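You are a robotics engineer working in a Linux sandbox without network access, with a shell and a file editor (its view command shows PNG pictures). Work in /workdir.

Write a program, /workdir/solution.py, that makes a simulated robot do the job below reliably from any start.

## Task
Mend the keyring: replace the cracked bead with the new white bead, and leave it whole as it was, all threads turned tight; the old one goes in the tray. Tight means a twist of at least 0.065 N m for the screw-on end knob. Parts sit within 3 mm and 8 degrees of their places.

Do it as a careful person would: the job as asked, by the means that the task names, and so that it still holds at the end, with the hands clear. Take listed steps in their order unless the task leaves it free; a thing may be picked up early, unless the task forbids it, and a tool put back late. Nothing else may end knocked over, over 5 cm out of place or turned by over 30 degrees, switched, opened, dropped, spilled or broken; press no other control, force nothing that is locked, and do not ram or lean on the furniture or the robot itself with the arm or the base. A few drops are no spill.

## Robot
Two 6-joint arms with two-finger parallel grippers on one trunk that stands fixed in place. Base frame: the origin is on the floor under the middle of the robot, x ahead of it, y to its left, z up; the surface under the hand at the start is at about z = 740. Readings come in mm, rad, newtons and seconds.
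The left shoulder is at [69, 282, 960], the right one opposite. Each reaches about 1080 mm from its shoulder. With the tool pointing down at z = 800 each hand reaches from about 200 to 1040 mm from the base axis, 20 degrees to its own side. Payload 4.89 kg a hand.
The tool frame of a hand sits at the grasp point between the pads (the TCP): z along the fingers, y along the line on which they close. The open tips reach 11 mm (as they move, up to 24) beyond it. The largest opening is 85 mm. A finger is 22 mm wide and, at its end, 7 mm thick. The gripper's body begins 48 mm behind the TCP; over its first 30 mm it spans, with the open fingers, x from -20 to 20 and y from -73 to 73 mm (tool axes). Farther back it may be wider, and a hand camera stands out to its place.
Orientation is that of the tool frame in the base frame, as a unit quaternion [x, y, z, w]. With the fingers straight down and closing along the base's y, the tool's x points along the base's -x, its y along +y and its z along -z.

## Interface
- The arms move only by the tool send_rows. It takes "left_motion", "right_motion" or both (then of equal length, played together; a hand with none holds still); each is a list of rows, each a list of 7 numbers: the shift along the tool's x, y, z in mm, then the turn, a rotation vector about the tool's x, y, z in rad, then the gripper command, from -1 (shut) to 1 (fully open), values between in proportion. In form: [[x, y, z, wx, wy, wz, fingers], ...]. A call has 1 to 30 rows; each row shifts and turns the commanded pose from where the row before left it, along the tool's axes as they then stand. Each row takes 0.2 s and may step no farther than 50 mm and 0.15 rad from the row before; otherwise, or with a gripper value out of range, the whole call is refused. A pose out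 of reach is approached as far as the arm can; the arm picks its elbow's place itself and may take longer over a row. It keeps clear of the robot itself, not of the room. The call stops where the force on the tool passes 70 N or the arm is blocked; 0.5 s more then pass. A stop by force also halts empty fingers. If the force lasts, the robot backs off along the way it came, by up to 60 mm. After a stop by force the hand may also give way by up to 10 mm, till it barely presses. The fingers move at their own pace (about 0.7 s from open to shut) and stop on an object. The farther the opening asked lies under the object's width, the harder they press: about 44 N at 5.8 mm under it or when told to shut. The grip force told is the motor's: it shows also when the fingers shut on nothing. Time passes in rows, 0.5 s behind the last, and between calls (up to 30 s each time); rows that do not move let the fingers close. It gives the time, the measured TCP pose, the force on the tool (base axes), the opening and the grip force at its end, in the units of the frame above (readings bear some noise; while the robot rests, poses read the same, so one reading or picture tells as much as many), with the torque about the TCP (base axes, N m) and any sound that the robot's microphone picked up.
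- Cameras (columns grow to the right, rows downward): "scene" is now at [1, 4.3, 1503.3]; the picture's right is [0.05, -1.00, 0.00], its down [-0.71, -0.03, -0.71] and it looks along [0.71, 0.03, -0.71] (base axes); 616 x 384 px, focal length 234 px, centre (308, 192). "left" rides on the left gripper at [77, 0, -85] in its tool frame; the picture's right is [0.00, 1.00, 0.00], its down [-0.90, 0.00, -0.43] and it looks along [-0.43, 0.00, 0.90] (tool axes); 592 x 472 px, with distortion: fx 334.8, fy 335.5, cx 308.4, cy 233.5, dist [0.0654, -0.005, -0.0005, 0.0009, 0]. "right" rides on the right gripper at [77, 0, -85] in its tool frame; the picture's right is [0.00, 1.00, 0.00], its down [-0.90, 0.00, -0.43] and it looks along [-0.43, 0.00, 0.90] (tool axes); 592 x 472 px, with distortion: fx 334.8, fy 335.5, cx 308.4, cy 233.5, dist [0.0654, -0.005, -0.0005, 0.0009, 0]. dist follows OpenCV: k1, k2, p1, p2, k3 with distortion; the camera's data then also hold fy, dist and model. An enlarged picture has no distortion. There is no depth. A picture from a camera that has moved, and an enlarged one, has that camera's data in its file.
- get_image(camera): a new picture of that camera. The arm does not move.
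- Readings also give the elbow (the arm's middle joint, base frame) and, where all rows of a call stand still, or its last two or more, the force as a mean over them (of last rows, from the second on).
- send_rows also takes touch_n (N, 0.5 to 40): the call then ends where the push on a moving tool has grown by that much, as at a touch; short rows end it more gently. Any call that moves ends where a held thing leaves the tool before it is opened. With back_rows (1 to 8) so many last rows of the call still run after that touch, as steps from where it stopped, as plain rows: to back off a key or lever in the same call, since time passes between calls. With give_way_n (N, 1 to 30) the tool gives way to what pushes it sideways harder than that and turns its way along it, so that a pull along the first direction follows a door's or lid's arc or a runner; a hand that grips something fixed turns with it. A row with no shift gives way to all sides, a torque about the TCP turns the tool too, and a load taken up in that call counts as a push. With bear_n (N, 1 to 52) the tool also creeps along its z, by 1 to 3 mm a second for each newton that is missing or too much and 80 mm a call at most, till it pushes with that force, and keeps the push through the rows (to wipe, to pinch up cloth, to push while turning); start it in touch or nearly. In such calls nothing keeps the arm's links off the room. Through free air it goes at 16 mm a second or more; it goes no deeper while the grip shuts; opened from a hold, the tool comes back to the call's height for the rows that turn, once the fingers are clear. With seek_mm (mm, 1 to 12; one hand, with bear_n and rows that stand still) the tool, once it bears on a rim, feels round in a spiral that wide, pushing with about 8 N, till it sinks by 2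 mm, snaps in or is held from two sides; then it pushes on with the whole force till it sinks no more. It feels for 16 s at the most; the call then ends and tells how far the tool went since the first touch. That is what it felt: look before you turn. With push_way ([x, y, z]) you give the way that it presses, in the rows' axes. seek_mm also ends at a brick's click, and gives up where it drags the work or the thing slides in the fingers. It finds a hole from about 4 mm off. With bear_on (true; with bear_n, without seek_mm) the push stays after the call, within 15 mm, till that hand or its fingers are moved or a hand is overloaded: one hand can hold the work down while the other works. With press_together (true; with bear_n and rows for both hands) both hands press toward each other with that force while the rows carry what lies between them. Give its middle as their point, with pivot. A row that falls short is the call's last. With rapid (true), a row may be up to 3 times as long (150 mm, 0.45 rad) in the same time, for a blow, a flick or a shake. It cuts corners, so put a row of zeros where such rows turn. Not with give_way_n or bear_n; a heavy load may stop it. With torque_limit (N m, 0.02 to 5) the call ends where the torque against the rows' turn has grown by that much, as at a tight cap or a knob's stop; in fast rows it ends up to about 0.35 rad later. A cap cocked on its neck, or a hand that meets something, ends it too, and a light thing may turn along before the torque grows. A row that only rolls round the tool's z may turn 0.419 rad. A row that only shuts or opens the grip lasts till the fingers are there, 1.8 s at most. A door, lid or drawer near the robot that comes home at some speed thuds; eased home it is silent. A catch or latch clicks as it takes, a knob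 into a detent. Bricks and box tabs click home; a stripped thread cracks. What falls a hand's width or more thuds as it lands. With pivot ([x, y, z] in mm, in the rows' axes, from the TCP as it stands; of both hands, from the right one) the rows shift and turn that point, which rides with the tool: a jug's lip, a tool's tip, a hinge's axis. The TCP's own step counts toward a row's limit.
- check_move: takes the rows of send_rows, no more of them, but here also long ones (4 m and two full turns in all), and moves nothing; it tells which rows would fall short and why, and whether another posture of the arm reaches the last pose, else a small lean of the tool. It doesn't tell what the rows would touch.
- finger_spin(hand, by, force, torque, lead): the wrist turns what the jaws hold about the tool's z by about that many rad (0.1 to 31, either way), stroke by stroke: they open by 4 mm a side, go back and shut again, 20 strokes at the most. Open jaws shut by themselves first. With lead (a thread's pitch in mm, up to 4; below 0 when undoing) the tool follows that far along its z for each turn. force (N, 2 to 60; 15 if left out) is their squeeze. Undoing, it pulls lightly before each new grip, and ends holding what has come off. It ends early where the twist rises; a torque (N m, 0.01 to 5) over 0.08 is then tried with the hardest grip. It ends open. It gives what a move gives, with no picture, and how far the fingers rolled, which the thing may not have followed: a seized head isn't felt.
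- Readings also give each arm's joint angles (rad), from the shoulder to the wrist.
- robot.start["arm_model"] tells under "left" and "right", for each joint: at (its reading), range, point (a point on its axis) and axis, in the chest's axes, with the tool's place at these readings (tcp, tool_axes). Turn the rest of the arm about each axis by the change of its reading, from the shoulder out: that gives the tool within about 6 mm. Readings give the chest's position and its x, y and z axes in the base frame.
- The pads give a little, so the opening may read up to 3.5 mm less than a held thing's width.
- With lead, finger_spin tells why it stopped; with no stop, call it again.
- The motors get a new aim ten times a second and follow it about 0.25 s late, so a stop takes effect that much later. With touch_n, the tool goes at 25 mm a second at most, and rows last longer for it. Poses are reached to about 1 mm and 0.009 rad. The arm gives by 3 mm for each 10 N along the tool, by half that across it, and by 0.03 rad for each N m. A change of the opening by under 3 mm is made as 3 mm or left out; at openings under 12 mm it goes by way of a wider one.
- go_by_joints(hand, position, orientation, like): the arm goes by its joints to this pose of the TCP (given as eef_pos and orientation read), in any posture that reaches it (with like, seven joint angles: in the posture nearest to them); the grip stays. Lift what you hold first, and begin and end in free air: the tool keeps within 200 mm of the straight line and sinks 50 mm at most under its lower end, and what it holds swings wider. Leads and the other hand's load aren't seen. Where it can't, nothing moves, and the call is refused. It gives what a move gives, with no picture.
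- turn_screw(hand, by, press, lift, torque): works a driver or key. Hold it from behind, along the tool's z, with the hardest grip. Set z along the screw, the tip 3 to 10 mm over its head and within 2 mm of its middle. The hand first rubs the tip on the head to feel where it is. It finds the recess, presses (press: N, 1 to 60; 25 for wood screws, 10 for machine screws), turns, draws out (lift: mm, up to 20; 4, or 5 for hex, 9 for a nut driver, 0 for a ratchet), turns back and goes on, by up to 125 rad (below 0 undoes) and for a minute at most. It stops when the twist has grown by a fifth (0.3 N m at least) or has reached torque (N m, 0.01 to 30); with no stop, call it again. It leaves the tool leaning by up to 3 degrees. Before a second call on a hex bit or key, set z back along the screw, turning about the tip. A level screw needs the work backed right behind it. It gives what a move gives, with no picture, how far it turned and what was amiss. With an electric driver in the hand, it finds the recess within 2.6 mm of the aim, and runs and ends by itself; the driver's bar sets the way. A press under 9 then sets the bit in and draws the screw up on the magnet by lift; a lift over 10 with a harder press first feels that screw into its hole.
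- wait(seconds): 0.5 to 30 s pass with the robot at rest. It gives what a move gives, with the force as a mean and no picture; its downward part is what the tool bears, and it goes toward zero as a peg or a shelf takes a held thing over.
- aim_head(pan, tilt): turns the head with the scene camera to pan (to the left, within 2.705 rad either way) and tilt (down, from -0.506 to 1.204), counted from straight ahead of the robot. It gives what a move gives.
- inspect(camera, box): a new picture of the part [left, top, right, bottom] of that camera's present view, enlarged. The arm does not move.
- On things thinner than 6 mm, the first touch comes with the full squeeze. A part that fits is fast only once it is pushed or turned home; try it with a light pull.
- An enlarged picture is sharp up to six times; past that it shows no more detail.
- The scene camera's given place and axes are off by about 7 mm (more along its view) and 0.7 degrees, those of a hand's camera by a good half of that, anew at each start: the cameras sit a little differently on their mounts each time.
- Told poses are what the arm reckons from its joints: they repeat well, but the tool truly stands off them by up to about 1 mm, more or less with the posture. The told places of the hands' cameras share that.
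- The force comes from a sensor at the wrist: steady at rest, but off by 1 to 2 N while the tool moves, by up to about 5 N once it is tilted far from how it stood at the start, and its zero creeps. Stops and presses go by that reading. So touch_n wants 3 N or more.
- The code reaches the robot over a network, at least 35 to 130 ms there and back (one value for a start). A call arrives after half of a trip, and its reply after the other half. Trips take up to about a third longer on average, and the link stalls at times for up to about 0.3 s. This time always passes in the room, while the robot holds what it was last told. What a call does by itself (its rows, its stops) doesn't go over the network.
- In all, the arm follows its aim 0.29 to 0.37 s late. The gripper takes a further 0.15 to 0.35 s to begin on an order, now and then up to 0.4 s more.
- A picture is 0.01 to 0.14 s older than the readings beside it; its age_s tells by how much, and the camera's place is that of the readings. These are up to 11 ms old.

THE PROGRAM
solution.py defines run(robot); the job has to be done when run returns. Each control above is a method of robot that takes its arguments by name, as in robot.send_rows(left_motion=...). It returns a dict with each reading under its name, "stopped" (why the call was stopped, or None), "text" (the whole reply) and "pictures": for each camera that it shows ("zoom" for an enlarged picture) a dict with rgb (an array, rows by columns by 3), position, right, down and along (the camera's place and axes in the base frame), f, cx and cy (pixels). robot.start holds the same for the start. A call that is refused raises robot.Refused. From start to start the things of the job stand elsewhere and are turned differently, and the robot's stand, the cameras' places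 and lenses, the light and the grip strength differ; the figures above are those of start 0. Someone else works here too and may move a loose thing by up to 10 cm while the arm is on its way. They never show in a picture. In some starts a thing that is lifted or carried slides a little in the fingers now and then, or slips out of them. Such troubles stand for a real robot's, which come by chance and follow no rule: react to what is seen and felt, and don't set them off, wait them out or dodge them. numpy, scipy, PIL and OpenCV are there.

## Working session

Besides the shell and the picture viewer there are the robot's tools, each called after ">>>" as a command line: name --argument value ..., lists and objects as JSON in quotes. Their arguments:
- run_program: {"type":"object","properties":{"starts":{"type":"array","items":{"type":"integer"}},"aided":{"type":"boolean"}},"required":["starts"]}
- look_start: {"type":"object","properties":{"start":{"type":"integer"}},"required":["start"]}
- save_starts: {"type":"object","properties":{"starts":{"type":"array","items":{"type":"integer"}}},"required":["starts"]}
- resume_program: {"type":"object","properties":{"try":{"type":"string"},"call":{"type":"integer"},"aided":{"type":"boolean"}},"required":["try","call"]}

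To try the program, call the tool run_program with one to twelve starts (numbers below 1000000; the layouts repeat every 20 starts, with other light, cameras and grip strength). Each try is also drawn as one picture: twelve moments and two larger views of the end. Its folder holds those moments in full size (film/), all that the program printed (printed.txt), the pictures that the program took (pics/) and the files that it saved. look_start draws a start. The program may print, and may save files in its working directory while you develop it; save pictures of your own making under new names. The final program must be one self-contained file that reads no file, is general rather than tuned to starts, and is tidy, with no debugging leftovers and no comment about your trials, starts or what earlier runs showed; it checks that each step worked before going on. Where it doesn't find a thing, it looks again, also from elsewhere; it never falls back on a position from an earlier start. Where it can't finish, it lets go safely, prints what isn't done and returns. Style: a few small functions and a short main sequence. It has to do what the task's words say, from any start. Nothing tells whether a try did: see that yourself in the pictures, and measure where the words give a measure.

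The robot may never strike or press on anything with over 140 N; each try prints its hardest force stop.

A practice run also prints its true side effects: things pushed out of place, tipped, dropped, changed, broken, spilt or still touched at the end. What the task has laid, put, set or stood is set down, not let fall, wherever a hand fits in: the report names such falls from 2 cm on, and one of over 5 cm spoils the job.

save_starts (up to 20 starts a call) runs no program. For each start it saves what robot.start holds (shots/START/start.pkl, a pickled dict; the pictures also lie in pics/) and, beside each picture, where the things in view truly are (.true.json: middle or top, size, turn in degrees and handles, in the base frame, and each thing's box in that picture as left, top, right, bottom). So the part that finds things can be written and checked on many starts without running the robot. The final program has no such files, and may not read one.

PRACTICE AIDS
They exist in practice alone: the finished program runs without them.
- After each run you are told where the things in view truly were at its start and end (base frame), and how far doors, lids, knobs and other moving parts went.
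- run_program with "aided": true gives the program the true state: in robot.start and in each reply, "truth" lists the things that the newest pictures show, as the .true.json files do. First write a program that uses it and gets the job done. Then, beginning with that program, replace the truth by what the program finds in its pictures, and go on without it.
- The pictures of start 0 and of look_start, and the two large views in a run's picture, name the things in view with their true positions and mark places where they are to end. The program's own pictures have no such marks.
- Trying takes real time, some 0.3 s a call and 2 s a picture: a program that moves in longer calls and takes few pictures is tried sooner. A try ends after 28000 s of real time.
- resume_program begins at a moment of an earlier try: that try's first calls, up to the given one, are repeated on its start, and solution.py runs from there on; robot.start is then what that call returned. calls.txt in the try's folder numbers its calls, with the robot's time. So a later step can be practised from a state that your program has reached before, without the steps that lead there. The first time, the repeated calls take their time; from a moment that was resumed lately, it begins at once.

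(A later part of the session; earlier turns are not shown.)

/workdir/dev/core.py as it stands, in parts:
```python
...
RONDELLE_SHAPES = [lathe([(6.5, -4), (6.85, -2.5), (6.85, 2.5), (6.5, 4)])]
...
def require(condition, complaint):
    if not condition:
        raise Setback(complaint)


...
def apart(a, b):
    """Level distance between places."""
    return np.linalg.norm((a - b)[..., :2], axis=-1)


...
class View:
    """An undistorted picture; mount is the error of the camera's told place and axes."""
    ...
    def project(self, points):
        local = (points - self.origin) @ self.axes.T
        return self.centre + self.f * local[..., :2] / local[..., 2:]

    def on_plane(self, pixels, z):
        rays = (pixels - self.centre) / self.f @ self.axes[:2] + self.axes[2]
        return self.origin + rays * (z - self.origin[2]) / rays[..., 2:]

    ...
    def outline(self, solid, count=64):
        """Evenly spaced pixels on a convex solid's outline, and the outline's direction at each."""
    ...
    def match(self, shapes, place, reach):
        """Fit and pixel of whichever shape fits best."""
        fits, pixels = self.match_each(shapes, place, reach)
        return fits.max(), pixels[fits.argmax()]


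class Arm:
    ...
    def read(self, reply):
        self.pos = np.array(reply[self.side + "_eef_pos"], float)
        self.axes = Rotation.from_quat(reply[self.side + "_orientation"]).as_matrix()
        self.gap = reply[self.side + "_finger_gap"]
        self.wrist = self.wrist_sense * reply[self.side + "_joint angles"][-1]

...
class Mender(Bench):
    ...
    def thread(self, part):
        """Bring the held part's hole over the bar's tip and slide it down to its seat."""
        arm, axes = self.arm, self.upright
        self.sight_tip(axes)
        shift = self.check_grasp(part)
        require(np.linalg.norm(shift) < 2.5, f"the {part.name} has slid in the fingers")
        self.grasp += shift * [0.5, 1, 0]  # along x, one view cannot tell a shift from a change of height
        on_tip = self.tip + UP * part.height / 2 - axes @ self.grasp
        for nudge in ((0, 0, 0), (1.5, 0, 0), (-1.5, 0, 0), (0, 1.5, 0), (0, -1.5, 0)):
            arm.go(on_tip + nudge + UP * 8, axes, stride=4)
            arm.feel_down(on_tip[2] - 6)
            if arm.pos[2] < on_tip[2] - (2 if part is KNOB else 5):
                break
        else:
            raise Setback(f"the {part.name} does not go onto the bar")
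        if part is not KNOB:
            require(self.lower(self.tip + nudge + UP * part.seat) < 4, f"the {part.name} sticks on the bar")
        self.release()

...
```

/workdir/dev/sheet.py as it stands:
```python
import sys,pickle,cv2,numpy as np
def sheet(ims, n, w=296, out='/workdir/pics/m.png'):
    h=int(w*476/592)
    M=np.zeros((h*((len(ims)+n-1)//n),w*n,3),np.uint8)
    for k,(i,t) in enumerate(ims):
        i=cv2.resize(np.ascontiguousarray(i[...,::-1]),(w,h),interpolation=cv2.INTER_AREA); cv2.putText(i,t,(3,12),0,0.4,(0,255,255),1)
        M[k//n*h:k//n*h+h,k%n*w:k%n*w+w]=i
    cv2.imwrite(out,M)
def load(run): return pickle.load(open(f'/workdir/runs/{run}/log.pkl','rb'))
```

View /workdir/pics/m.png

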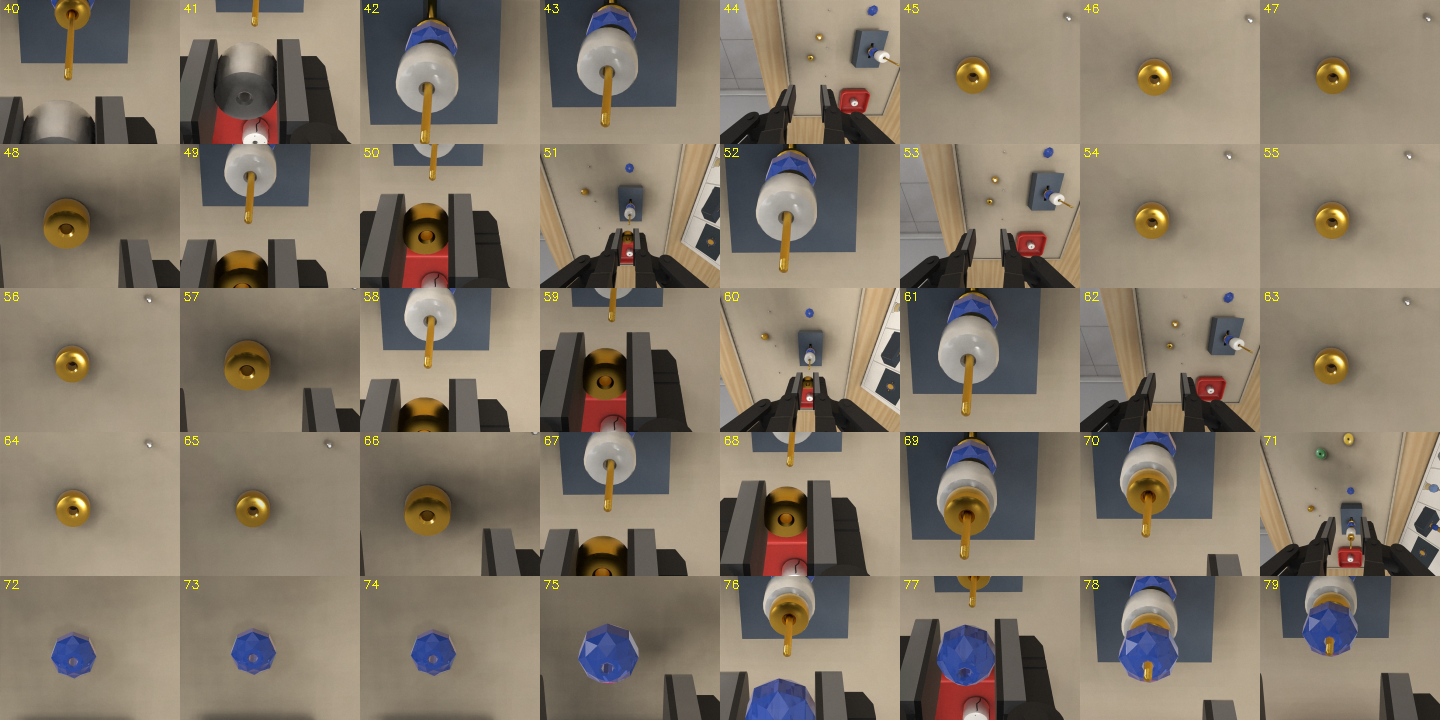

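```bash
cd /workdir; cat > dev/t_cg.py <<'E'
import sys,glob,pickle,re,json; sys.path.insert(0,'/workdir/dev')
from sheet import sheet
from core import *
np.set_printoptions(precision=1,suppress=True)
def F(run): return sorted(glob.glob(run+'/pics/*_zoom.png'), key=lambda f:int(f.split('/')[-1].split('_')[0]))
def cases(name):
  for run in sorted(glob.glob('/workdir/runs/02[0789]_*')+glob.glob('/workdir/runs/03[012]_*')):
    files=F(run); log=pickle.load(open(run+'/log.pkl','rb')); txt=open(run+'/out.txt').read()
    m=re.findall(r'mount \[(.*?)\] \[(.*?)\]',txt)[-1]; mount=np.r_[np.array(m[0].split(),float),np.radians(np.array(m[1].split(),float))]
    for i,e in enumerate(log):
        if e['tag'].endswith('check_grasp:'+name) and i<len(files):
            p=np.array(re.search(rf"match\(\w+,\[(.*?)\].* #{e['n']} ",txt)[1].split(),float)
            t=re.search(rf"check_grasp\(.* #{e['n']} .*TRUE \[(.*?)\].*tilt (\d+)",txt)
            yield run[-12:],View(dict(e['pic'],rgb=cv2.imread(files[i])[...,::-1].copy()),mount),p,(np.array(t[1].split(','),float)-p if t else None),(int(t[2]) if t else None)
def draw(v,p,label):
    fit,px=v.match(RONDELLE_SHAPES,p,7); q=v.on_plane(px,p[2]); o=v.rgb.copy()
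    for c,pl in (((0,255,0),p),((255,0,255),q)):
        for x in v.outline(RONDELLE_SHAPES[0]+pl)[0]: cv2.circle(o,x.astype(int),2,c,-1)
    c,r=v.project(p).astype(int)
    return (o[max(0,r-170):r+170,max(0,c-170):c+170],f"{label} f{fit:.2f} s{apart(q,p):.1f}"),apart(q,p)
def extra():
    for i in (50,59,68):
        f=F('/workdir/runs/033_start6210')[i]; j=json.load(open(f[:-4]+'.json')); j={k:np.array(x) for k,x in j.items()}
        v=View(dict(j,rgb=cv2.imread(f)[...,::-1].copy())); yield i,v,v.origin+[77,0,-105.7]
if __name__=='__main__':
    items=[]
    for run,v,p,d,tilt in cases('rondelle'):
        it,s=draw(v,p,run[-3:])
        if s>1.3: items.append(it); print(run,round(s,1),d,tilt)
    for i,v,p in extra(): items.append(draw(v,p,i)[0])
    sheet(items,6,240)
E
python dev/t_cg.py
```

```text
020_start101 1.5 [-1.1 -0.1  1.2] 6
020_start102 1.5 [-0.5 -0.8  1.5] 6
020_start106 1.7 [-0.6  1.   0.9] 1
020_start111 3.8 [ 0.6 -0.4  3.7] 16
027_start206 1.5 [-1.1 -1.   1.3] 12
028_start307 3.2 [ 0.8 -0.6  3.6] 8
028_start310 1.8 [0.5 0.  1.2] 1
028_start311 1.4 [0.1 0.5 0.9] 0
029_start304 1.3 [ 1.  -0.7  0.3] 1
029_start313 1.3 [-0.3 -0.4  0.7] 6
029_start315 1.8 [-0.3 -0.1  2.1] 5
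031_start400 2.6 [-0.6 -1.1  2.7] 20
031_start400 1.4 [-0.3 -1.4  1.1] 2
031_start402 2.1 [-0.4  0.4  1.9] 12
031_start409 3.6 [ 1.7 -0.5  2.9] 2
032_start400 1.4 [0.1 0.5 2.1] 1
032_start409 3.4 [-0.9  0.   1.7] 5
032_start412 4.3 [ 0.4 -0.6  2.9] 9
```

View /workdir/pics/m.png

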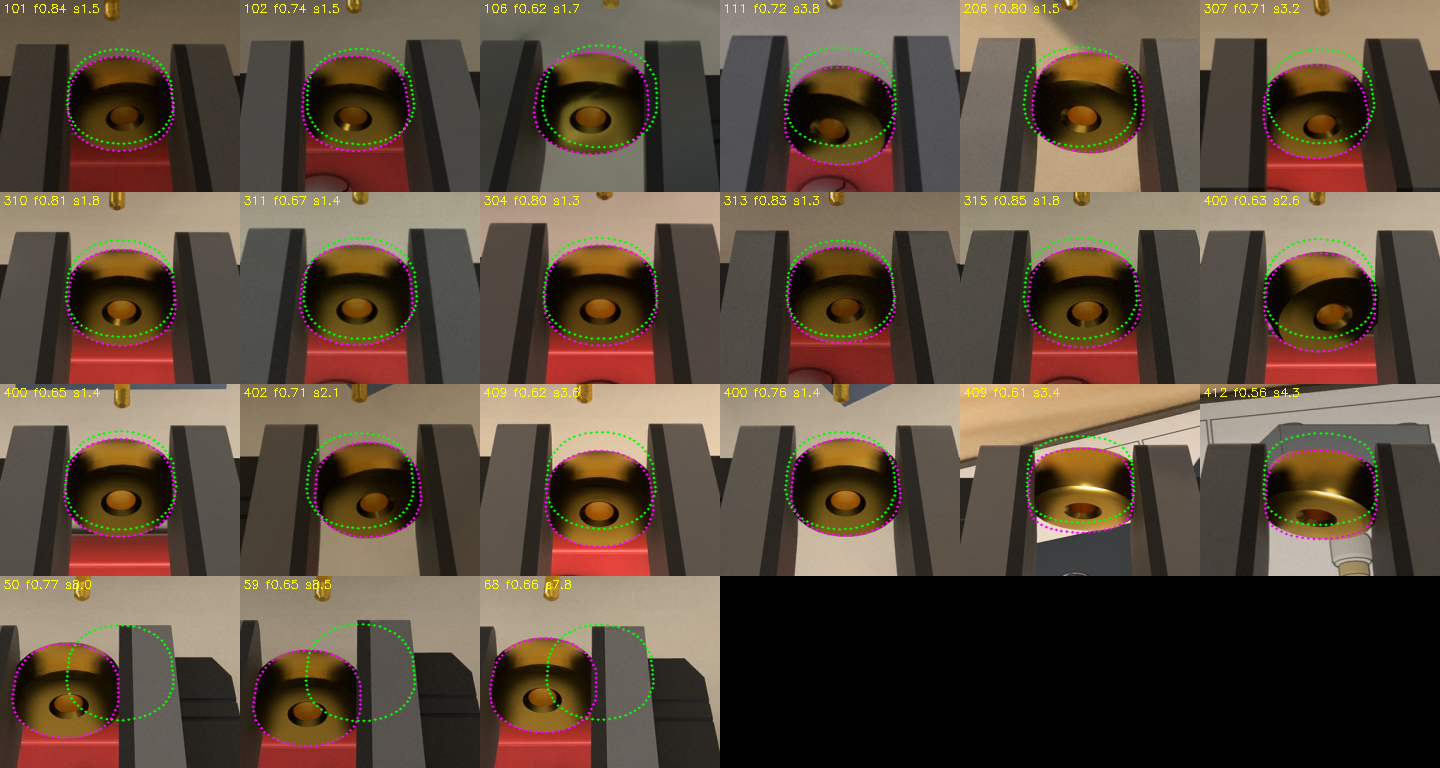

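```bash
cd /workdir; python - <<'E'
s=open('dev/core.py').read()
a='''        require(np.linalg.norm(shift) < 2.5, f"the {part.name} has slid in the fingers")
'''
assert s.count(a)==1
s=s.replace(a,'''        require(-4 < shift[0] < 2.5 and abs(shift[1]) < 2.5, f"the {part.name} has slid in the fingers")
''')
open('dev/core.py','w').write(s)
E
cp dev/core.py dev/core_v6.py; cp dev/core.py solution.py; python -c "import solution"; awk 'length>120' solution.py; grep -n "print(\|open(" solution.py
```

```text
817:            print(f"Trying again: {setback}.")
833:        print("The keyring is mended and the cracked bead is in the tray.")
835:        print(f"The job stops, as {setback}. Not done: {', '.join(step[0] for step in to_do)}.")
```

>>> run_program --starts '[7012,7033,7054,7075,7096,7117,7138,7159,7166,7190,7205,7228]'

```text
start 7012: the program ran to its end; ended at 575 s after 342 calls; force stops 0; side effects: none; picture: runs/034_start7012/film.png
truly, at the start (base frame, mm): white bead middle [555.0, -40.0, 756.0], turned 86.0 degrees; tray top [902.0, -3.0, 752.0], turned 0.0 degrees; keyring leaflet middle [824.0, 248.0, 873.0], turned 8.0 degrees; green bead middle [602.0, -58.0, 756.0], turned 0.0 degrees; yellow bead middle [577.0, -3.0, 756.0], turned 0.0 degrees
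truly, at the end (base frame, mm): keyring bar middle [752.0, 2.0, 805.0], turned -2.0 degrees; large blue bicone middle [752.0, 2.0, 792.0], turned -2.0 degrees; white bead middle [751.0, 2.0, 817.0], turned 82.0 degrees; gold rondelle middle [752.0, 2.0, 830.0], turned -1.0 degrees; large blue bicone middle [752.0, 1.0, 843.0], turned -2.0 degrees; screw-on end knob middle [752.0, 2.0, 858.0], turned 91.0 degrees; cracked bead middle [899.0, -6.0, 760.0], turned 16.0 degrees; tray top [902.0, -3.0, 752.0], turned 0.0 degrees; green bead middle [602.0, -58.0, 756.0], turned 0.0 degrees; yellow bead middle [577.0, -3.0, 756.0], turned 0.0 degrees; slotted keyring holder middle [752.0, 2.0, 764.0], turned 0.0 degrees; mending board middle [752.0, -38.0, 747.0], turned 0.0 degrees; tray middle [902.0, -3.0, 758.0], turned 0.0 degrees; keyring leaflet middle [824.0, 248.0, 873.0], turned 8.0 degrees
The keyring is mended and the cracked bead is in the tray.

start 7033: the program ran to its end; ended at 596 s after 369 calls; force stops 0; side effects: none; picture: runs/034_start7033/film.png
truly, at the start (base frame, mm): white bead middle [644.0, -22.0, 756.0], turned -143.0 degrees; tray top [902.0, -3.0, 752.0], turned 0.0 degrees; green bead middle [602.0, -58.0, 756.0], turned 0.0 degrees; keyring leaflet middle [795.0, 235.0, 873.0], turned 1.0 degrees; yellow bead middle [577.0, -3.0, 756.0], turned 0.0 degrees
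truly, at the end (base frame, mm): keyring bar middle [751.0, 2.0, 805.0], turned 0.0 degrees; large blue bicone middle [751.0, 2.0, 792.0], turned 0.0 degrees; white bead middle [751.0, 2.0, 817.0], turned -146.0 degrees; gold rondelle middle [751.0, 2.0, 830.0], turned 66.0 degrees; large blue bicone middle [751.0, 2.0, 843.0], turned 3.0 degrees; screw-on end knob middle [751.0, 2.0, 858.0], turned 103.0 degrees; cracked bead middle [899.0, -4.0, 760.0], turned 53.0 degrees; tray top [902.0, -3.0, 752.0], turned 0.0 degrees; green bead middle [602.0, -58.0, 756.0], turned 0.0 degrees; yellow bead middle [577.0, -3.0, 756.0], turned 0.0 degrees; slotted keyring holder middle [752.0, 2.0, 764.0], turned 0.0 degrees; mending board middle [752.0, -38.0, 747.0], turned 0.0 degrees; tray middle [902.0, -3.0, 758.0], turned 0.0 degrees; keyring leaflet middle [795.0, 235.0, 873.0], turned 1.0 degrees
Trying again: stopped in row 8 (right hand): the held thing left the tool; the commanded pose is now the measured one.
The keyring is mended and the cracked bead is in the tray.

start 7054: the program ran to its end; ended at 558 s after 357 calls; force stops 0; side effects: none; picture: runs/034_start7054/film.png
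truly, at the start (base frame, mm): keyring bar middle [802.0, 52.0, 805.0], turned 0.0 degrees; large blue bicone middle [802.0, 52.0, 792.0], turned 0.0 degrees; gold rondelle middle [802.0, 52.0, 805.0], turned 0.0 degrees; white bead middle [706.0, -21.0, 756.0], turned 123.0 degrees; gold rondelle middle [802.0, 52.0, 830.0], turned 0.0 degrees; large blue bicone middle [802.0, 52.0, 843.0], turned 0.0 degrees; screw-on end knob middle [802.0, 52.0, 858.0], turned 0.0 degrees; cracked bead middle [802.0, 52.0, 817.0], turned 0.0 degrees; tray top [952.0, 47.0, 752.0], turned 0.0 degrees; keyring leaflet middle [759.0, 306.0, 873.0], turned -4.0 degrees; green bead middle [652.0, -8.0, 756.0], turned 0.0 degrees; yellow bead middle [627.0, 47.0, 756.0], turned 0.0 degrees
truly, at the end (base frame, mm): keyring bar middle [803.0, 52.0, 805.0], turned -1.0 degrees; large blue bicone middle [803.0, 52.0, 792.0], turned -1.0 degrees; gold rondelle middle [803.0, 52.0, 805.0], turned -1.0 degrees; white bead middle [803.0, 52.0, 817.0], turned 109.0 degrees; gold rondelle middle [803.0, 52.0, 830.0], turned -1.0 degrees; large blue bicone middle [803.0, 52.0, 843.0], turned 0.0 degrees; screw-on end knob middle [803.0, 52.0, 858.0], turned 95.0 degrees; cracked bead middle [955.0, 49.0, 760.0], turned 39.0 degrees; tray top [952.0, 47.0, 752.0], turned 0.0 degrees; green bead middle [652.0, -8.0, 756.0], turned 0.0 degrees; yellow bead middle [627.0, 47.0, 756.0], turned 0.0 degrees; slotted keyring holder middle [802.0, 52.0, 764.0], turned 0.0 degrees; mending board middle [802.0, 12.0, 747.0], turned 0.0 degrees; keyring leaflet middle [759.0, 306.0, 873.0], turned -4.0 degrees; tray middle [952.0, 47.0, 758.0], turned 0.0 degrees
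The keyring is mended and the cracked bead is in the tray.

start 7075: the program ran to its end; ended at 585 s after 345 calls; force stops 0; side effects: none; picture: runs/034_start7075/film.png
truly, at the start (base frame, mm): keyring bar middle [752.0, 2.0, 805.0], turned 0.0 degrees; large blue bicone middle [752.0, 2.0, 792.0], turned 0.0 degrees; gold rondelle middle [752.0, 2.0, 805.0], turned 0.0 degrees; white bead middle [627.0, -3.0, 756.0], turned 0.0 degrees; gold rondelle middle [752.0, 2.0, 830.0], turned 0.0 degrees; large blue bicone middle [752.0, 2.0, 843.0], turned 0.0 degrees; screw-on end knob middle [752.0, 2.0, 858.0], turned 0.0 degrees; cracked bead middle [752.0, 2.0, 817.0], turned 0.0 degrees; tray top [902.0, -3.0, 752.0], turned 0.0 degrees; green bead middle [602.0, -58.0, 756.0], turned 0.0 degrees; keyring leaflet middle [735.0, 266.0, 873.0], turned -3.0 degrees; mending board middle [752.0, -38.0, 747.0], turned 0.0 degrees; slotted keyring holder middle [752.0, 2.0, 764.0], turned 0.0 degrees; yellow bead middle [577.0, -3.0, 756.0], turned 0.0 degrees
truly, at the end (base frame, mm): keyring bar middle [751.0, 2.0, 805.0], turned 2.0 degrees; large blue bicone middle [751.0, 3.0, 792.0], turned 2.0 degrees; gold rondelle middle [751.0, 3.0, 805.0], turned 2.0 degrees; white bead middle [751.0, 2.0, 817.0], turned 0.0 degrees; gold rondelle middle [751.0, 3.0, 830.0], turned 2.0 degrees; large blue bicone middle [751.0, 2.0, 843.0], turned 23.0 degrees; screw-on end knob middle [751.0, 2.0, 858.0], turned 105.0 degrees; cracked bead middle [900.0, -3.0, 760.0], turned 49.0 degrees; tray top [902.0, -3.0, 752.0], turned 0.0 degrees; green bead middle [602.0, -58.0, 756.0], turned 0.0 degrees; yellow bead middle [577.0,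 -3.0, 756.0], turned 0.0 degrees; slotted keyring holder middle [752.0, 2.0, 764.0], turned 0.0 degrees; mending board middle [752.0, -38.0, 747.0], turned 0.0 degrees; tray middle [902.0, -3.0, 758.0], turned 0.0 degrees; keyring leaflet middle [735.0, 266.0, 873.0], turned -3.0 degrees
The keyring is mended and the cracked bead is in the tray.

start 7096: the program ran to its end; ended at 570 s after 343 calls; force stops 0; side effects: none; picture: runs/034_start7096/film.png
truly, at the start (base frame, mm): keyring bar middle [752.0, 2.0, 805.0], turned 0.0 degrees; large blue bicone middle [752.0, 2.0, 792.0], turned 0.0 degrees; gold rondelle middle [752.0, 2.0, 805.0], turned 0.0 degrees; white bead middle [610.0, -93.0, 756.0], turned 5.0 degrees; gold rondelle middle [752.0, 2.0, 830.0], turned 0.0 degrees; large blue bicone middle [752.0, 2.0, 843.0], turned 0.0 degrees; screw-on end knob middle [752.0, 2.0, 858.0], turned 0.0 degrees; cracked bead middle [752.0, 2.0, 817.0], turned 0.0 degrees; tray top [902.0, -3.0, 752.0], turned 0.0 degrees; keyring leaflet middle [754.0, 249.0, 873.0], turned -1.0 degrees; green bead middle [602.0, -58.0, 756.0], turned 0.0 degrees; yellow bead middle [577.0, -3.0, 756.0], turned 0.0 degrees; mending board middle [752.0, -38.0, 747.0], turned 0.0 degrees; slotted keyring holder middle [752.0, 2.0, 764.0], turned 0.0 degrees
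truly, at the end (base frame, mm): keyring bar middle [751.0, 2.0, 805.0], turned -2.0 degrees; large blue bicone middle [751.0, 2.0, 792.0], turned -2.0 degrees; gold rondelle middle [751.0, 2.0, 805.0], turned -2.0 degrees; white bead middle [752.0, 2.0, 817.0], turned 1.0 degrees; gold rondelle middle [752.0, 2.0, 830.0], turned -2.0 degrees; large blue bicone middle [752.0, 2.0, 843.0], turned -2.0 degrees; screw-on end knob middle [751.0, 2.0, 858.0], turned 92.0 degrees; cracked bead middle [898.0, -5.0, 760.0], turned 39.0 degrees; tray top [902.0, -3.0, 752.0], turned 0.0 degrees; green bead middle [602.0, -58.0, 756.0], turned 0.0 degrees; yellow bead middle [577.0, -3.0, 756.0], turned 0.0 degrees; slotted keyring holder middle [752.0, 2.0, 764.0], turned 0.0 degrees; mending board middle [752.0, -38.0, 747.0], turned 0.0 degrees; keyring leaflet middle [754.0, 249.0, 873.0], turned -1.0 degrees; tray middle [902.0, -3.0, 758.0], turned 0.0 degrees
The keyring is mended and the cracked bead is in the tray.

start 7117: the program ran to its end; ended at 546 s after 345 calls; force stops 0; side effects: none; picture: runs/034_start7117/film.png
truly, at the start (base frame, mm): keyring bar middle [752.0, 2.0, 805.0], turned 0.0 degrees; large blue bicone middle [752.0, 2.0, 792.0], turned 0.0 degrees; gold rondelle middle [752.0, 2.0, 805.0], turned 0.0 degrees; white bead middle [658.0, -51.0, 756.0], turned -106.0 degrees; gold rondelle middle [752.0, 2.0, 830.0], turned 0.0 degrees; large blue bicone middle [752.0, 2.0, 843.0], turned 0.0 degrees; screw-on end knob middle [752.0, 2.0, 858.0], turned 0.0 degrees; cracked bead middle [752.0, 2.0, 817.0], turned 0.0 degrees; tray top [902.0, -3.0, 752.0], turned 0.0 degrees; keyring leaflet middle [742.0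, 268.0, 873.0], turned -5.0 degrees; green bead middle [602.0, -58.0, 756.0], turned 0.0 degrees; yellow bead middle [577.0, -3.0, 756.0], turned 0.0 degrees; mending board middle [752.0, -38.0, 747.0], turned 0.0 degrees; slotted keyring holder middle [752.0, 2.0, 764.0], turned 0.0 degrees
truly, at the end (base frame, mm): keyring bar middle [751.0, 2.0, 805.0], turned -1.0 degrees; large blue bicone middle [751.0, 2.0, 792.0], turned -1.0 degrees; gold rondelle middle [751.0, 3.0, 805.0], turned -1.0 degrees; white bead middle [751.0, 3.0, 817.0], turned -117.0 degrees; gold rondelle middle [750.0, 2.0, 830.0], turned -1.0 degrees; large blue bicone middle [750.0, 2.0, 843.0], turned -1.0 degrees; screw-on end knob middle [751.0, 2.0, 858.0], turned 103.0 degrees; cracked bead middle [900.0, -4.0, 760.0], turned 38.0 degrees; tray top [902.0, -3.0, 752.0], turned 0.0 degrees; green bead middle [602.0, -58.0, 756.0], turned 0.0 degrees; yellow bead middle [577.0, -3.0, 756.0], turned 0.0 degrees; slotted keyring holder middle [752.0, 2.0, 764.0], turned 0.0 degrees; mending board middle [752.0, -38.0, 747.0], turned 0.0 degrees; tray middle [902.0, -3.0, 758.0], turned 0.0 degrees; keyring leaflet middle [742.0, 268.0, 873.0], turned -5.0 degrees
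The keyring is mended and the cracked bead is in the tray.

start 7138: the program ran to its end; ended at 576 s after 351 calls; force stops 0; side effects: none; picture: runs/034_start7138/film.png
truly, at the start (base frame, mm): keyring bar middle [752.0, 2.0, 805.0], turned 0.0 degrees; large blue bicone middle [752.0, 2.0, 792.0], turned 0.0 degrees; gold rondelle middle [752.0, 2.0, 805.0], turned 0.0 degrees; white bead middle [640.0, -68.0, 756.0], turned -85.0 degrees; gold rondelle middle [752.0, 2.0, 830.0], turned 0.0 degrees; cracked bead middle [752.0, 2.0, 817.0], turned 0.0 degrees; tray top [902.0, -3.0, 752.0], turned 0.0 degrees; keyring leaflet middle [659.0, 248.0, 873.0], turned -8.0 degrees; yellow bead middle [577.0, -3.0, 756.0], turned 0.0 degrees; green bead middle [602.0, -58.0, 756.0], turned 0.0 degrees; slotted keyring holder middle [752.0, 2.0, 764.0], turned 0.0 degrees
truly, at the end (base frame, mm): keyring bar middle [752.0, 2.0, 805.0], turned 1.0 degrees; large blue bicone middle [752.0, 2.0, 792.0], turned 1.0 degrees; gold rondelle middle [752.0, 2.0, 805.0], turned 1.0 degrees; white bead middle [752.0, 2.0, 817.0], turned -94.0 degrees; gold rondelle middle [752.0, 2.0, 830.0], turned 38.0 degrees; large blue bicone middle [752.0, 2.0, 843.0], turned 1.0 degrees; screw-on end knob middle [752.0, 2.0, 858.0], turned 94.0 degrees; cracked bead middle [895.0, -4.0, 760.0], turned 39.0 degrees; tray top [902.0, -3.0, 752.0], turned 0.0 degrees; green bead middle [602.0, -58.0, 756.0], turned 0.0 degrees; yellow bead middle [577.0, -3.0, 756.0], turned 0.0 degrees; slotted keyring holder middle [752.0, 2.0, 764.0], turned 0.0 degrees; mending board middle [752.0, -38.0, 747.0], turned 0.0 degrees; keyring leaflet middle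 [659.0, 248.0, 873.0], turned -8.0 degrees; tray middle [902.0, -3.0, 758.0], turned 0.0 degrees
Trying again: the white bead has moved.
The keyring is mended and the cracked bead is in the tray.

start 7159: the program ran to its end; ended at 561 s after 343 calls; force stops 0; side effects: none; picture: runs/034_start7159/film.png
truly, at the start (base frame, mm): keyring bar middle [752.0, 2.0, 805.0], turned 0.0 degrees; large blue bicone middle [752.0, 2.0, 792.0], turned 0.0 degrees; gold rondelle middle [752.0, 2.0, 805.0], turned 0.0 degrees; white bead middle [627.0, -3.0, 756.0], turned 0.0 degrees; gold rondelle middle [752.0, 2.0, 830.0], turned 0.0 degrees; large blue bicone middle [752.0, 2.0, 843.0], turned 0.0 degrees; screw-on end knob middle [752.0, 2.0, 858.0], turned 0.0 degrees; cracked bead middle [752.0, 2.0, 817.0], turned 0.0 degrees; tray top [902.0, -3.0, 752.0], turned 0.0 degrees; keyring leaflet middle [824.0, 246.0, 873.0], turned -6.0 degrees; green bead middle [602.0, -58.0, 756.0], turned 0.0 degrees; yellow bead middle [577.0, -3.0, 756.0], turned 0.0 degrees; mending board middle [752.0, -38.0, 747.0], turned 0.0 degrees; slotted keyring holder middle [752.0, 2.0, 764.0], turned 0.0 degrees
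truly, at the end (base frame, mm): keyring bar middle [752.0, 2.0, 805.0], turned 0.0 degrees; large blue bicone middle [752.0, 2.0, 792.0], turned 0.0 degrees; gold rondelle middle [752.0, 2.0, 805.0], turned 0.0 degrees; white bead middle [752.0, 2.0, 817.0], turned -2.0 degrees; gold rondelle middle [752.0, 2.0, 830.0], turned 0.0 degrees; large blue bicone middle [753.0, 2.0, 843.0], turned 0.0 degrees; screw-on end knob middle [752.0, 2.0, 858.0], turned 96.0 degrees; cracked bead middle [901.0, -4.0, 760.0], turned 16.0 degrees; tray top [902.0, -3.0, 752.0], turned 0.0 degrees; green bead middle [602.0, -58.0, 756.0], turned 0.0 degrees; yellow bead middle [577.0, -3.0, 756.0], turned 0.0 degrees; slotted keyring holder middle [752.0, 2.0, 764.0], turned 0.0 degrees; mending board middle [752.0, -38.0, 747.0], turned 0.0 degrees; tray middle [902.0, -3.0, 758.0], turned 0.0 degrees; keyring leaflet middle [824.0, 246.0, 873.0], turned -6.0 degrees
The keyring is mended and the cracked bead is in the tray.

start 7166: the program ran to its end; ended at 584 s after 391 calls; force stops 0; side effects: none; picture: runs/034_start7166/film.png
truly, at the start (base frame, mm): keyring bar middle [852.0, 52.0, 805.0], turned 0.0 degrees; large blue bicone middle [852.0, 52.0, 792.0], turned 0.0 degrees; gold rondelle middle [852.0, 52.0, 805.0], turned 0.0 degrees; white bead middle [743.0, -26.0, 756.0], turned -47.0 degrees; gold rondelle middle [852.0, 52.0, 830.0], turned 0.0 degrees; large blue bicone middle [852.0, 52.0, 843.0], turned 0.0 degrees; screw-on end knob middle [852.0, 52.0, 858.0], turned 0.0 degrees; cracked bead middle [852.0, 52.0, 817.0], turned 0.0 degrees; tray top [1002.0, 47.0, 752.0], turned 0.0 degrees; keyring leaflet middle [892.0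, 288.0, 873.0], turned 5.0 degrees; yellow bead middle [677.0, 47.0, 756.0], turned 0.0 degrees; green bead middle [702.0, -8.0, 756.0], turned 0.0 degrees; slotted keyring holder middle [852.0, 52.0, 764.0], turned 0.0 degrees
truly, at the end (base frame, mm): keyring bar middle [851.0, 52.0, 805.0], turned -1.0 degrees; large blue bicone middle [851.0, 53.0, 792.0], turned -2.0 degrees; gold rondelle middle [851.0, 53.0, 805.0], turned -2.0 degrees; white bead middle [851.0, 53.0, 817.0], turned -51.0 degrees; gold rondelle middle [851.0, 53.0, 830.0], turned -4.0 degrees; large blue bicone middle [851.0, 53.0, 843.0], turned -1.0 degrees; screw-on end knob middle [851.0, 52.0, 858.0], turned 139.0 degrees; cracked bead middle [1005.0, 49.0, 760.0], turned 18.0 degrees; tray top [1002.0, 47.0, 752.0], turned 0.0 degrees; yellow bead middle [677.0, 47.0, 756.0], turned 0.0 degrees; slotted keyring holder middle [852.0, 52.0, 764.0], turned 0.0 degrees; green bead middle [702.0, -8.0, 756.0], turned 0.0 degrees; keyring leaflet middle [892.0, 288.0, 873.0], turned 5.0 degrees; mending board middle [852.0, 12.0, 747.0], turned 0.0 degrees; tray middle [1002.0, 47.0, 758.0], turned 0.0 degrees
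The keyring is mended and the cracked bead is in the tray.

start 7190: the program ran to its end; ended at 572 s after 358 calls; force stops 0; side effects: none; picture: runs/034_start7190/film.png
truly, at the start (base frame, mm): white bead middle [697.0, 10.0, 756.0], turned -175.0 degrees; cracked bead middle [802.0, 52.0, 817.0], turned 0.0 degrees; tray top [952.0, 47.0, 752.0], turned 0.0 degrees; keyring leaflet middle [727.0, 312.0, 873.0], turned -5.0 degrees; green bead middle [652.0, -8.0, 756.0], turned 0.0 degrees; yellow bead middle [627.0, 47.0, 756.0], turned 0.0 degrees; mending board middle [802.0, 12.0, 747.0], turned 0.0 degrees; slotted keyring holder middle [802.0, 52.0, 764.0], turned 0.0 degrees
truly, at the end (base frame, mm): keyring bar middle [802.0, 52.0, 805.0], turned -1.0 degrees; large blue bicone middle [802.0, 52.0, 792.0], turned -1.0 degrees; gold rondelle middle [802.0, 52.0, 805.0], turned -1.0 degrees; white bead middle [802.0, 52.0, 817.0], turned -177.0 degrees; gold rondelle middle [802.0, 52.0, 830.0], turned 0.0 degrees; large blue bicone middle [802.0, 52.0, 843.0], turned 0.0 degrees; screw-on end knob middle [802.0, 52.0, 858.0], turned 93.0 degrees; cracked bead middle [955.0, 46.0, 760.0], turned 27.0 degrees; tray top [952.0, 47.0, 752.0], turned 0.0 degrees; green bead middle [652.0, -8.0, 756.0], turned 0.0 degrees; yellow bead middle [627.0, 47.0, 756.0], turned 0.0 degrees; slotted keyring holder middle [802.0, 52.0, 764.0], turned 0.0 degrees; mending board middle [802.0, 12.0, 747.0], turned 0.0 degrees; keyring leaflet middle [727.0, 312.0, 873.0], turned -5.0 degrees; tray middle [952.0, 47.0, 758.0], turned 0.0 degrees
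The keyring is mended and the cracked bead is in the tray.

start 7205: the program ran to its end; ended at 582 s after 376 calls; force stops 0; side effects: none; picture: runs/034_start7205/film.png
truly, at the start (base frame, mm): keyring bar middle [802.0, 52.0, 805.0], turned 0.0 degrees; large blue bicone middle [802.0, 52.0, 792.0], turned 0.0 degrees; gold rondelle middle [802.0, 52.0, 805.0], turned 0.0 degrees; white bead middle [598.0, 3.0, 756.0], turned -59.0 degrees; gold rondelle middle [802.0, 52.0, 830.0], turned 0.0 degrees; large blue bicone middle [802.0, 52.0, 843.0], turned 0.0 degrees; screw-on end knob middle [802.0, 52.0, 858.0], turned 0.0 degrees; cracked bead middle [802.0, 52.0, 817.0], turned 0.0 degrees; tray top [952.0, 47.0, 752.0], turned 0.0 degrees; keyring leaflet middle [729.0, 315.0, 873.0], turned -3.0 degrees; yellow bead middle [627.0, 47.0, 756.0], turned 0.0 degrees; green bead middle [652.0, -8.0, 756.0], turned 0.0 degrees; slotted keyring holder middle [802.0, 52.0, 764.0], turned 0.0 degrees; mending board middle [802.0, 12.0, 747.0], turned 0.0 degrees
truly, at the end (base frame, mm): keyring bar middle [802.0, 52.0, 805.0], turned -2.0 degrees; large blue bicone middle [802.0, 52.0, 792.0], turned -2.0 degrees; gold rondelle middle [801.0, 52.0, 805.0], turned -2.0 degrees; white bead middle [801.0, 52.0, 817.0], turned -63.0 degrees; gold rondelle middle [801.0, 52.0, 830.0], turned -1.0 degrees; large blue bicone middle [801.0, 52.0, 843.0], turned -1.0 degrees; screw-on end knob middle [802.0, 52.0, 858.0], turned 106.0 degrees; cracked bead middle [947.0, 49.0, 760.0], turned 59.0 degrees; tray top [950.0, 48.0, 752.0], turned 0.0 degrees; green bead middle [652.0, -8.0, 756.0], turned 0.0 degrees; yellow bead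 middle [627.0, 47.0, 756.0], turned 0.0 degrees; slotted keyring holder middle [802.0, 52.0, 764.0], turned 0.0 degrees; mending board middle [802.0, 12.0, 747.0], turned 0.0 degrees; tray middle [950.0, 48.0, 758.0], turned 0.0 degrees; keyring leaflet middle [729.0, 315.0, 873.0], turned -3.0 degrees
Trying again: stopped in row 4 (right hand): the held thing left the tool; the commanded pose is now the measured one.
The keyring is mended and the cracked bead is in the tray.

start 7228: the program ran to its end; ended at 568 s after 365 calls; force stops 0; side effects: none; picture: runs/034_start7228/film.png
truly, at the start (base frame, mm): keyring bar middle [752.0, 2.0, 805.0], turned 0.0 degrees; large blue bicone middle [752.0, 2.0, 792.0], turned 0.0 degrees; gold rondelle middle [752.0, 2.0, 805.0], turned 0.0 degrees; white bead middle [661.0, -93.0, 756.0], turned -138.0 degrees; gold rondelle middle [752.0, 2.0, 830.0], turned 0.0 degrees; large blue bicone middle [752.0, 2.0, 843.0], turned 0.0 degrees; screw-on end knob middle [752.0, 2.0, 858.0], turned 0.0 degrees; cracked bead middle [752.0, 2.0, 817.0], turned 0.0 degrees; tray top [902.0, -3.0, 752.0], turned 0.0 degrees; keyring leaflet middle [825.0, 234.0, 873.0], turned -2.0 degrees; yellow bead middle [577.0, -3.0, 756.0], turned 0.0 degrees; slotted keyring holder middle [752.0, 2.0, 764.0], turned 0.0 degrees; green bead middle [602.0, -58.0, 756.0], turned 0.0 degrees; mending board middle [752.0, -38.0, 747.0], turned 0.0 degrees
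truly, at the end (base frame, mm): keyring bar middle [751.0, 2.0, 805.0], turned -1.0 degrees; large blue bicone middle [751.0, 3.0, 792.0], turned -1.0 degrees; gold rondelle middle [751.0, 3.0, 805.0], turned -1.0 degrees; white bead middle [751.0, 3.0, 817.0], turned -140.0 degrees; gold rondelle middle [751.0, 3.0, 830.0], turned 0.0 degrees; large blue bicone middle [751.0, 3.0, 843.0], turned -5.0 degrees; screw-on end knob middle [751.0, 2.0, 858.0], turned 105.0 degrees; cracked bead middle [901.0, -4.0, 760.0], turned 38.0 degrees; tray top [902.0, -3.0, 752.0], turned 0.0 degrees; green bead middle [602.0, -58.0, 756.0], turned 0.0 degrees; yellow bead middle [577.0, -3.0, 756.0], turned 0.0 degrees; slotted keyring holder middle [752.0, 2.0, 764.0], turned 0.0 degrees; mending board middle [752.0, -38.0, 747.0], turned 0.0 degrees; tray middle [902.0, -3.0, 758.0], turned 0.0 degrees; keyring leaflet middle [825.0, 234.0, 873.0], turned -2.0 degrees
Trying again: the bicone has moved.
The keyring is mended and the cracked bead is in the tray.
```

```bash
cd /workdir && cmp solution.py dev/core_v6.py && echo same && wc -l solution.py && ls runs | tail -15 && for s in 7033 7205; do echo == $s; cat runs/034_start$s/printed.txt; ls runs/034_start$s; done
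```

```text
same
836 solution.py
033_start6189
033_start6210
033_start6231
034_start7012
034_start7033
034_start7054
034_start7075
034_start7096
034_start7117
034_start7138
034_start7159
034_start7166
034_start7190
034_start7205
034_start7228
== 7033
Trying again: stopped in row 8 (right hand): the held thing left the tool; the commanded pose is now the measured one.
The keyring is mended and the cracked bead is in the tray.
calls.txt
film
film.png
pics
printed.txt
solution.py
== 7205
Trying again: stopped in row 4 (right hand): the held thing left the tool; the commanded pose is now the measured one.
The keyring is mended and the cracked bead is in the tray.
calls.txt
film
film.png
pics
printed.txt
solution.py
```

View /workdir/runs/034_start7205/film.png

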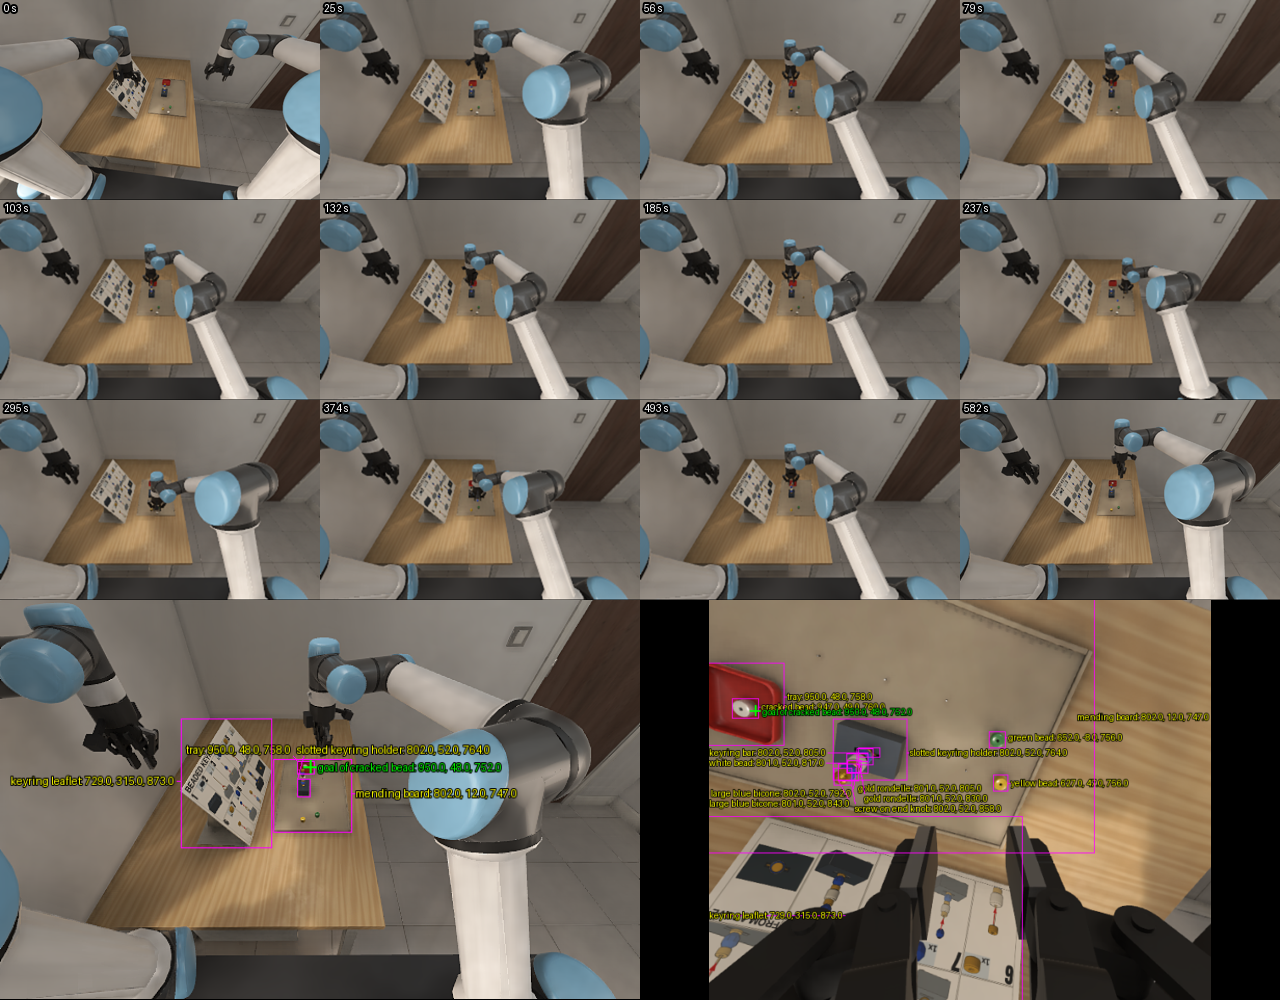

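```bash
cd /workdir && for s in 7033 7205; do echo == $s; wc -l runs/034_start$s/calls.txt; grep -n -i "left the tool" runs/034_start$s/calls.txt | cut -c1-300; done; head -5 runs/034_start7205/calls.txt | cut -c1-250; grep -n "^def \|^class " solution.py | tail -30; sed -n '/^def mend/,$p' solution.py | head -90
```

```text
== 7033
369 runs/034_start7033/calls.txt
== 7205
376 runs/034_start7205/calls.txt
1 1.5 s send_rows
2 3.3 s send_rows
3 4.9 s send_rows
4 6.5 s send_rows
5 7.7 s aim_head
45:def lathe(rings, sides=32, turn=0.0):
69:class Setback(Exception):
73:def require(condition, complaint):
78:def at_height(place, z):
82:def apart(a, b):
87:def heading(start, end):
91:def hand_down(yaw=0.0, lean=0.0):
96:def resting_poses(part):
108:def tone(rgb, blur=1.0):
114:class View:
230:class Arm:
322:class Bench:
580:class Mender(Bench):
811:def persist(step, *parts):
821:def run(robot):
```

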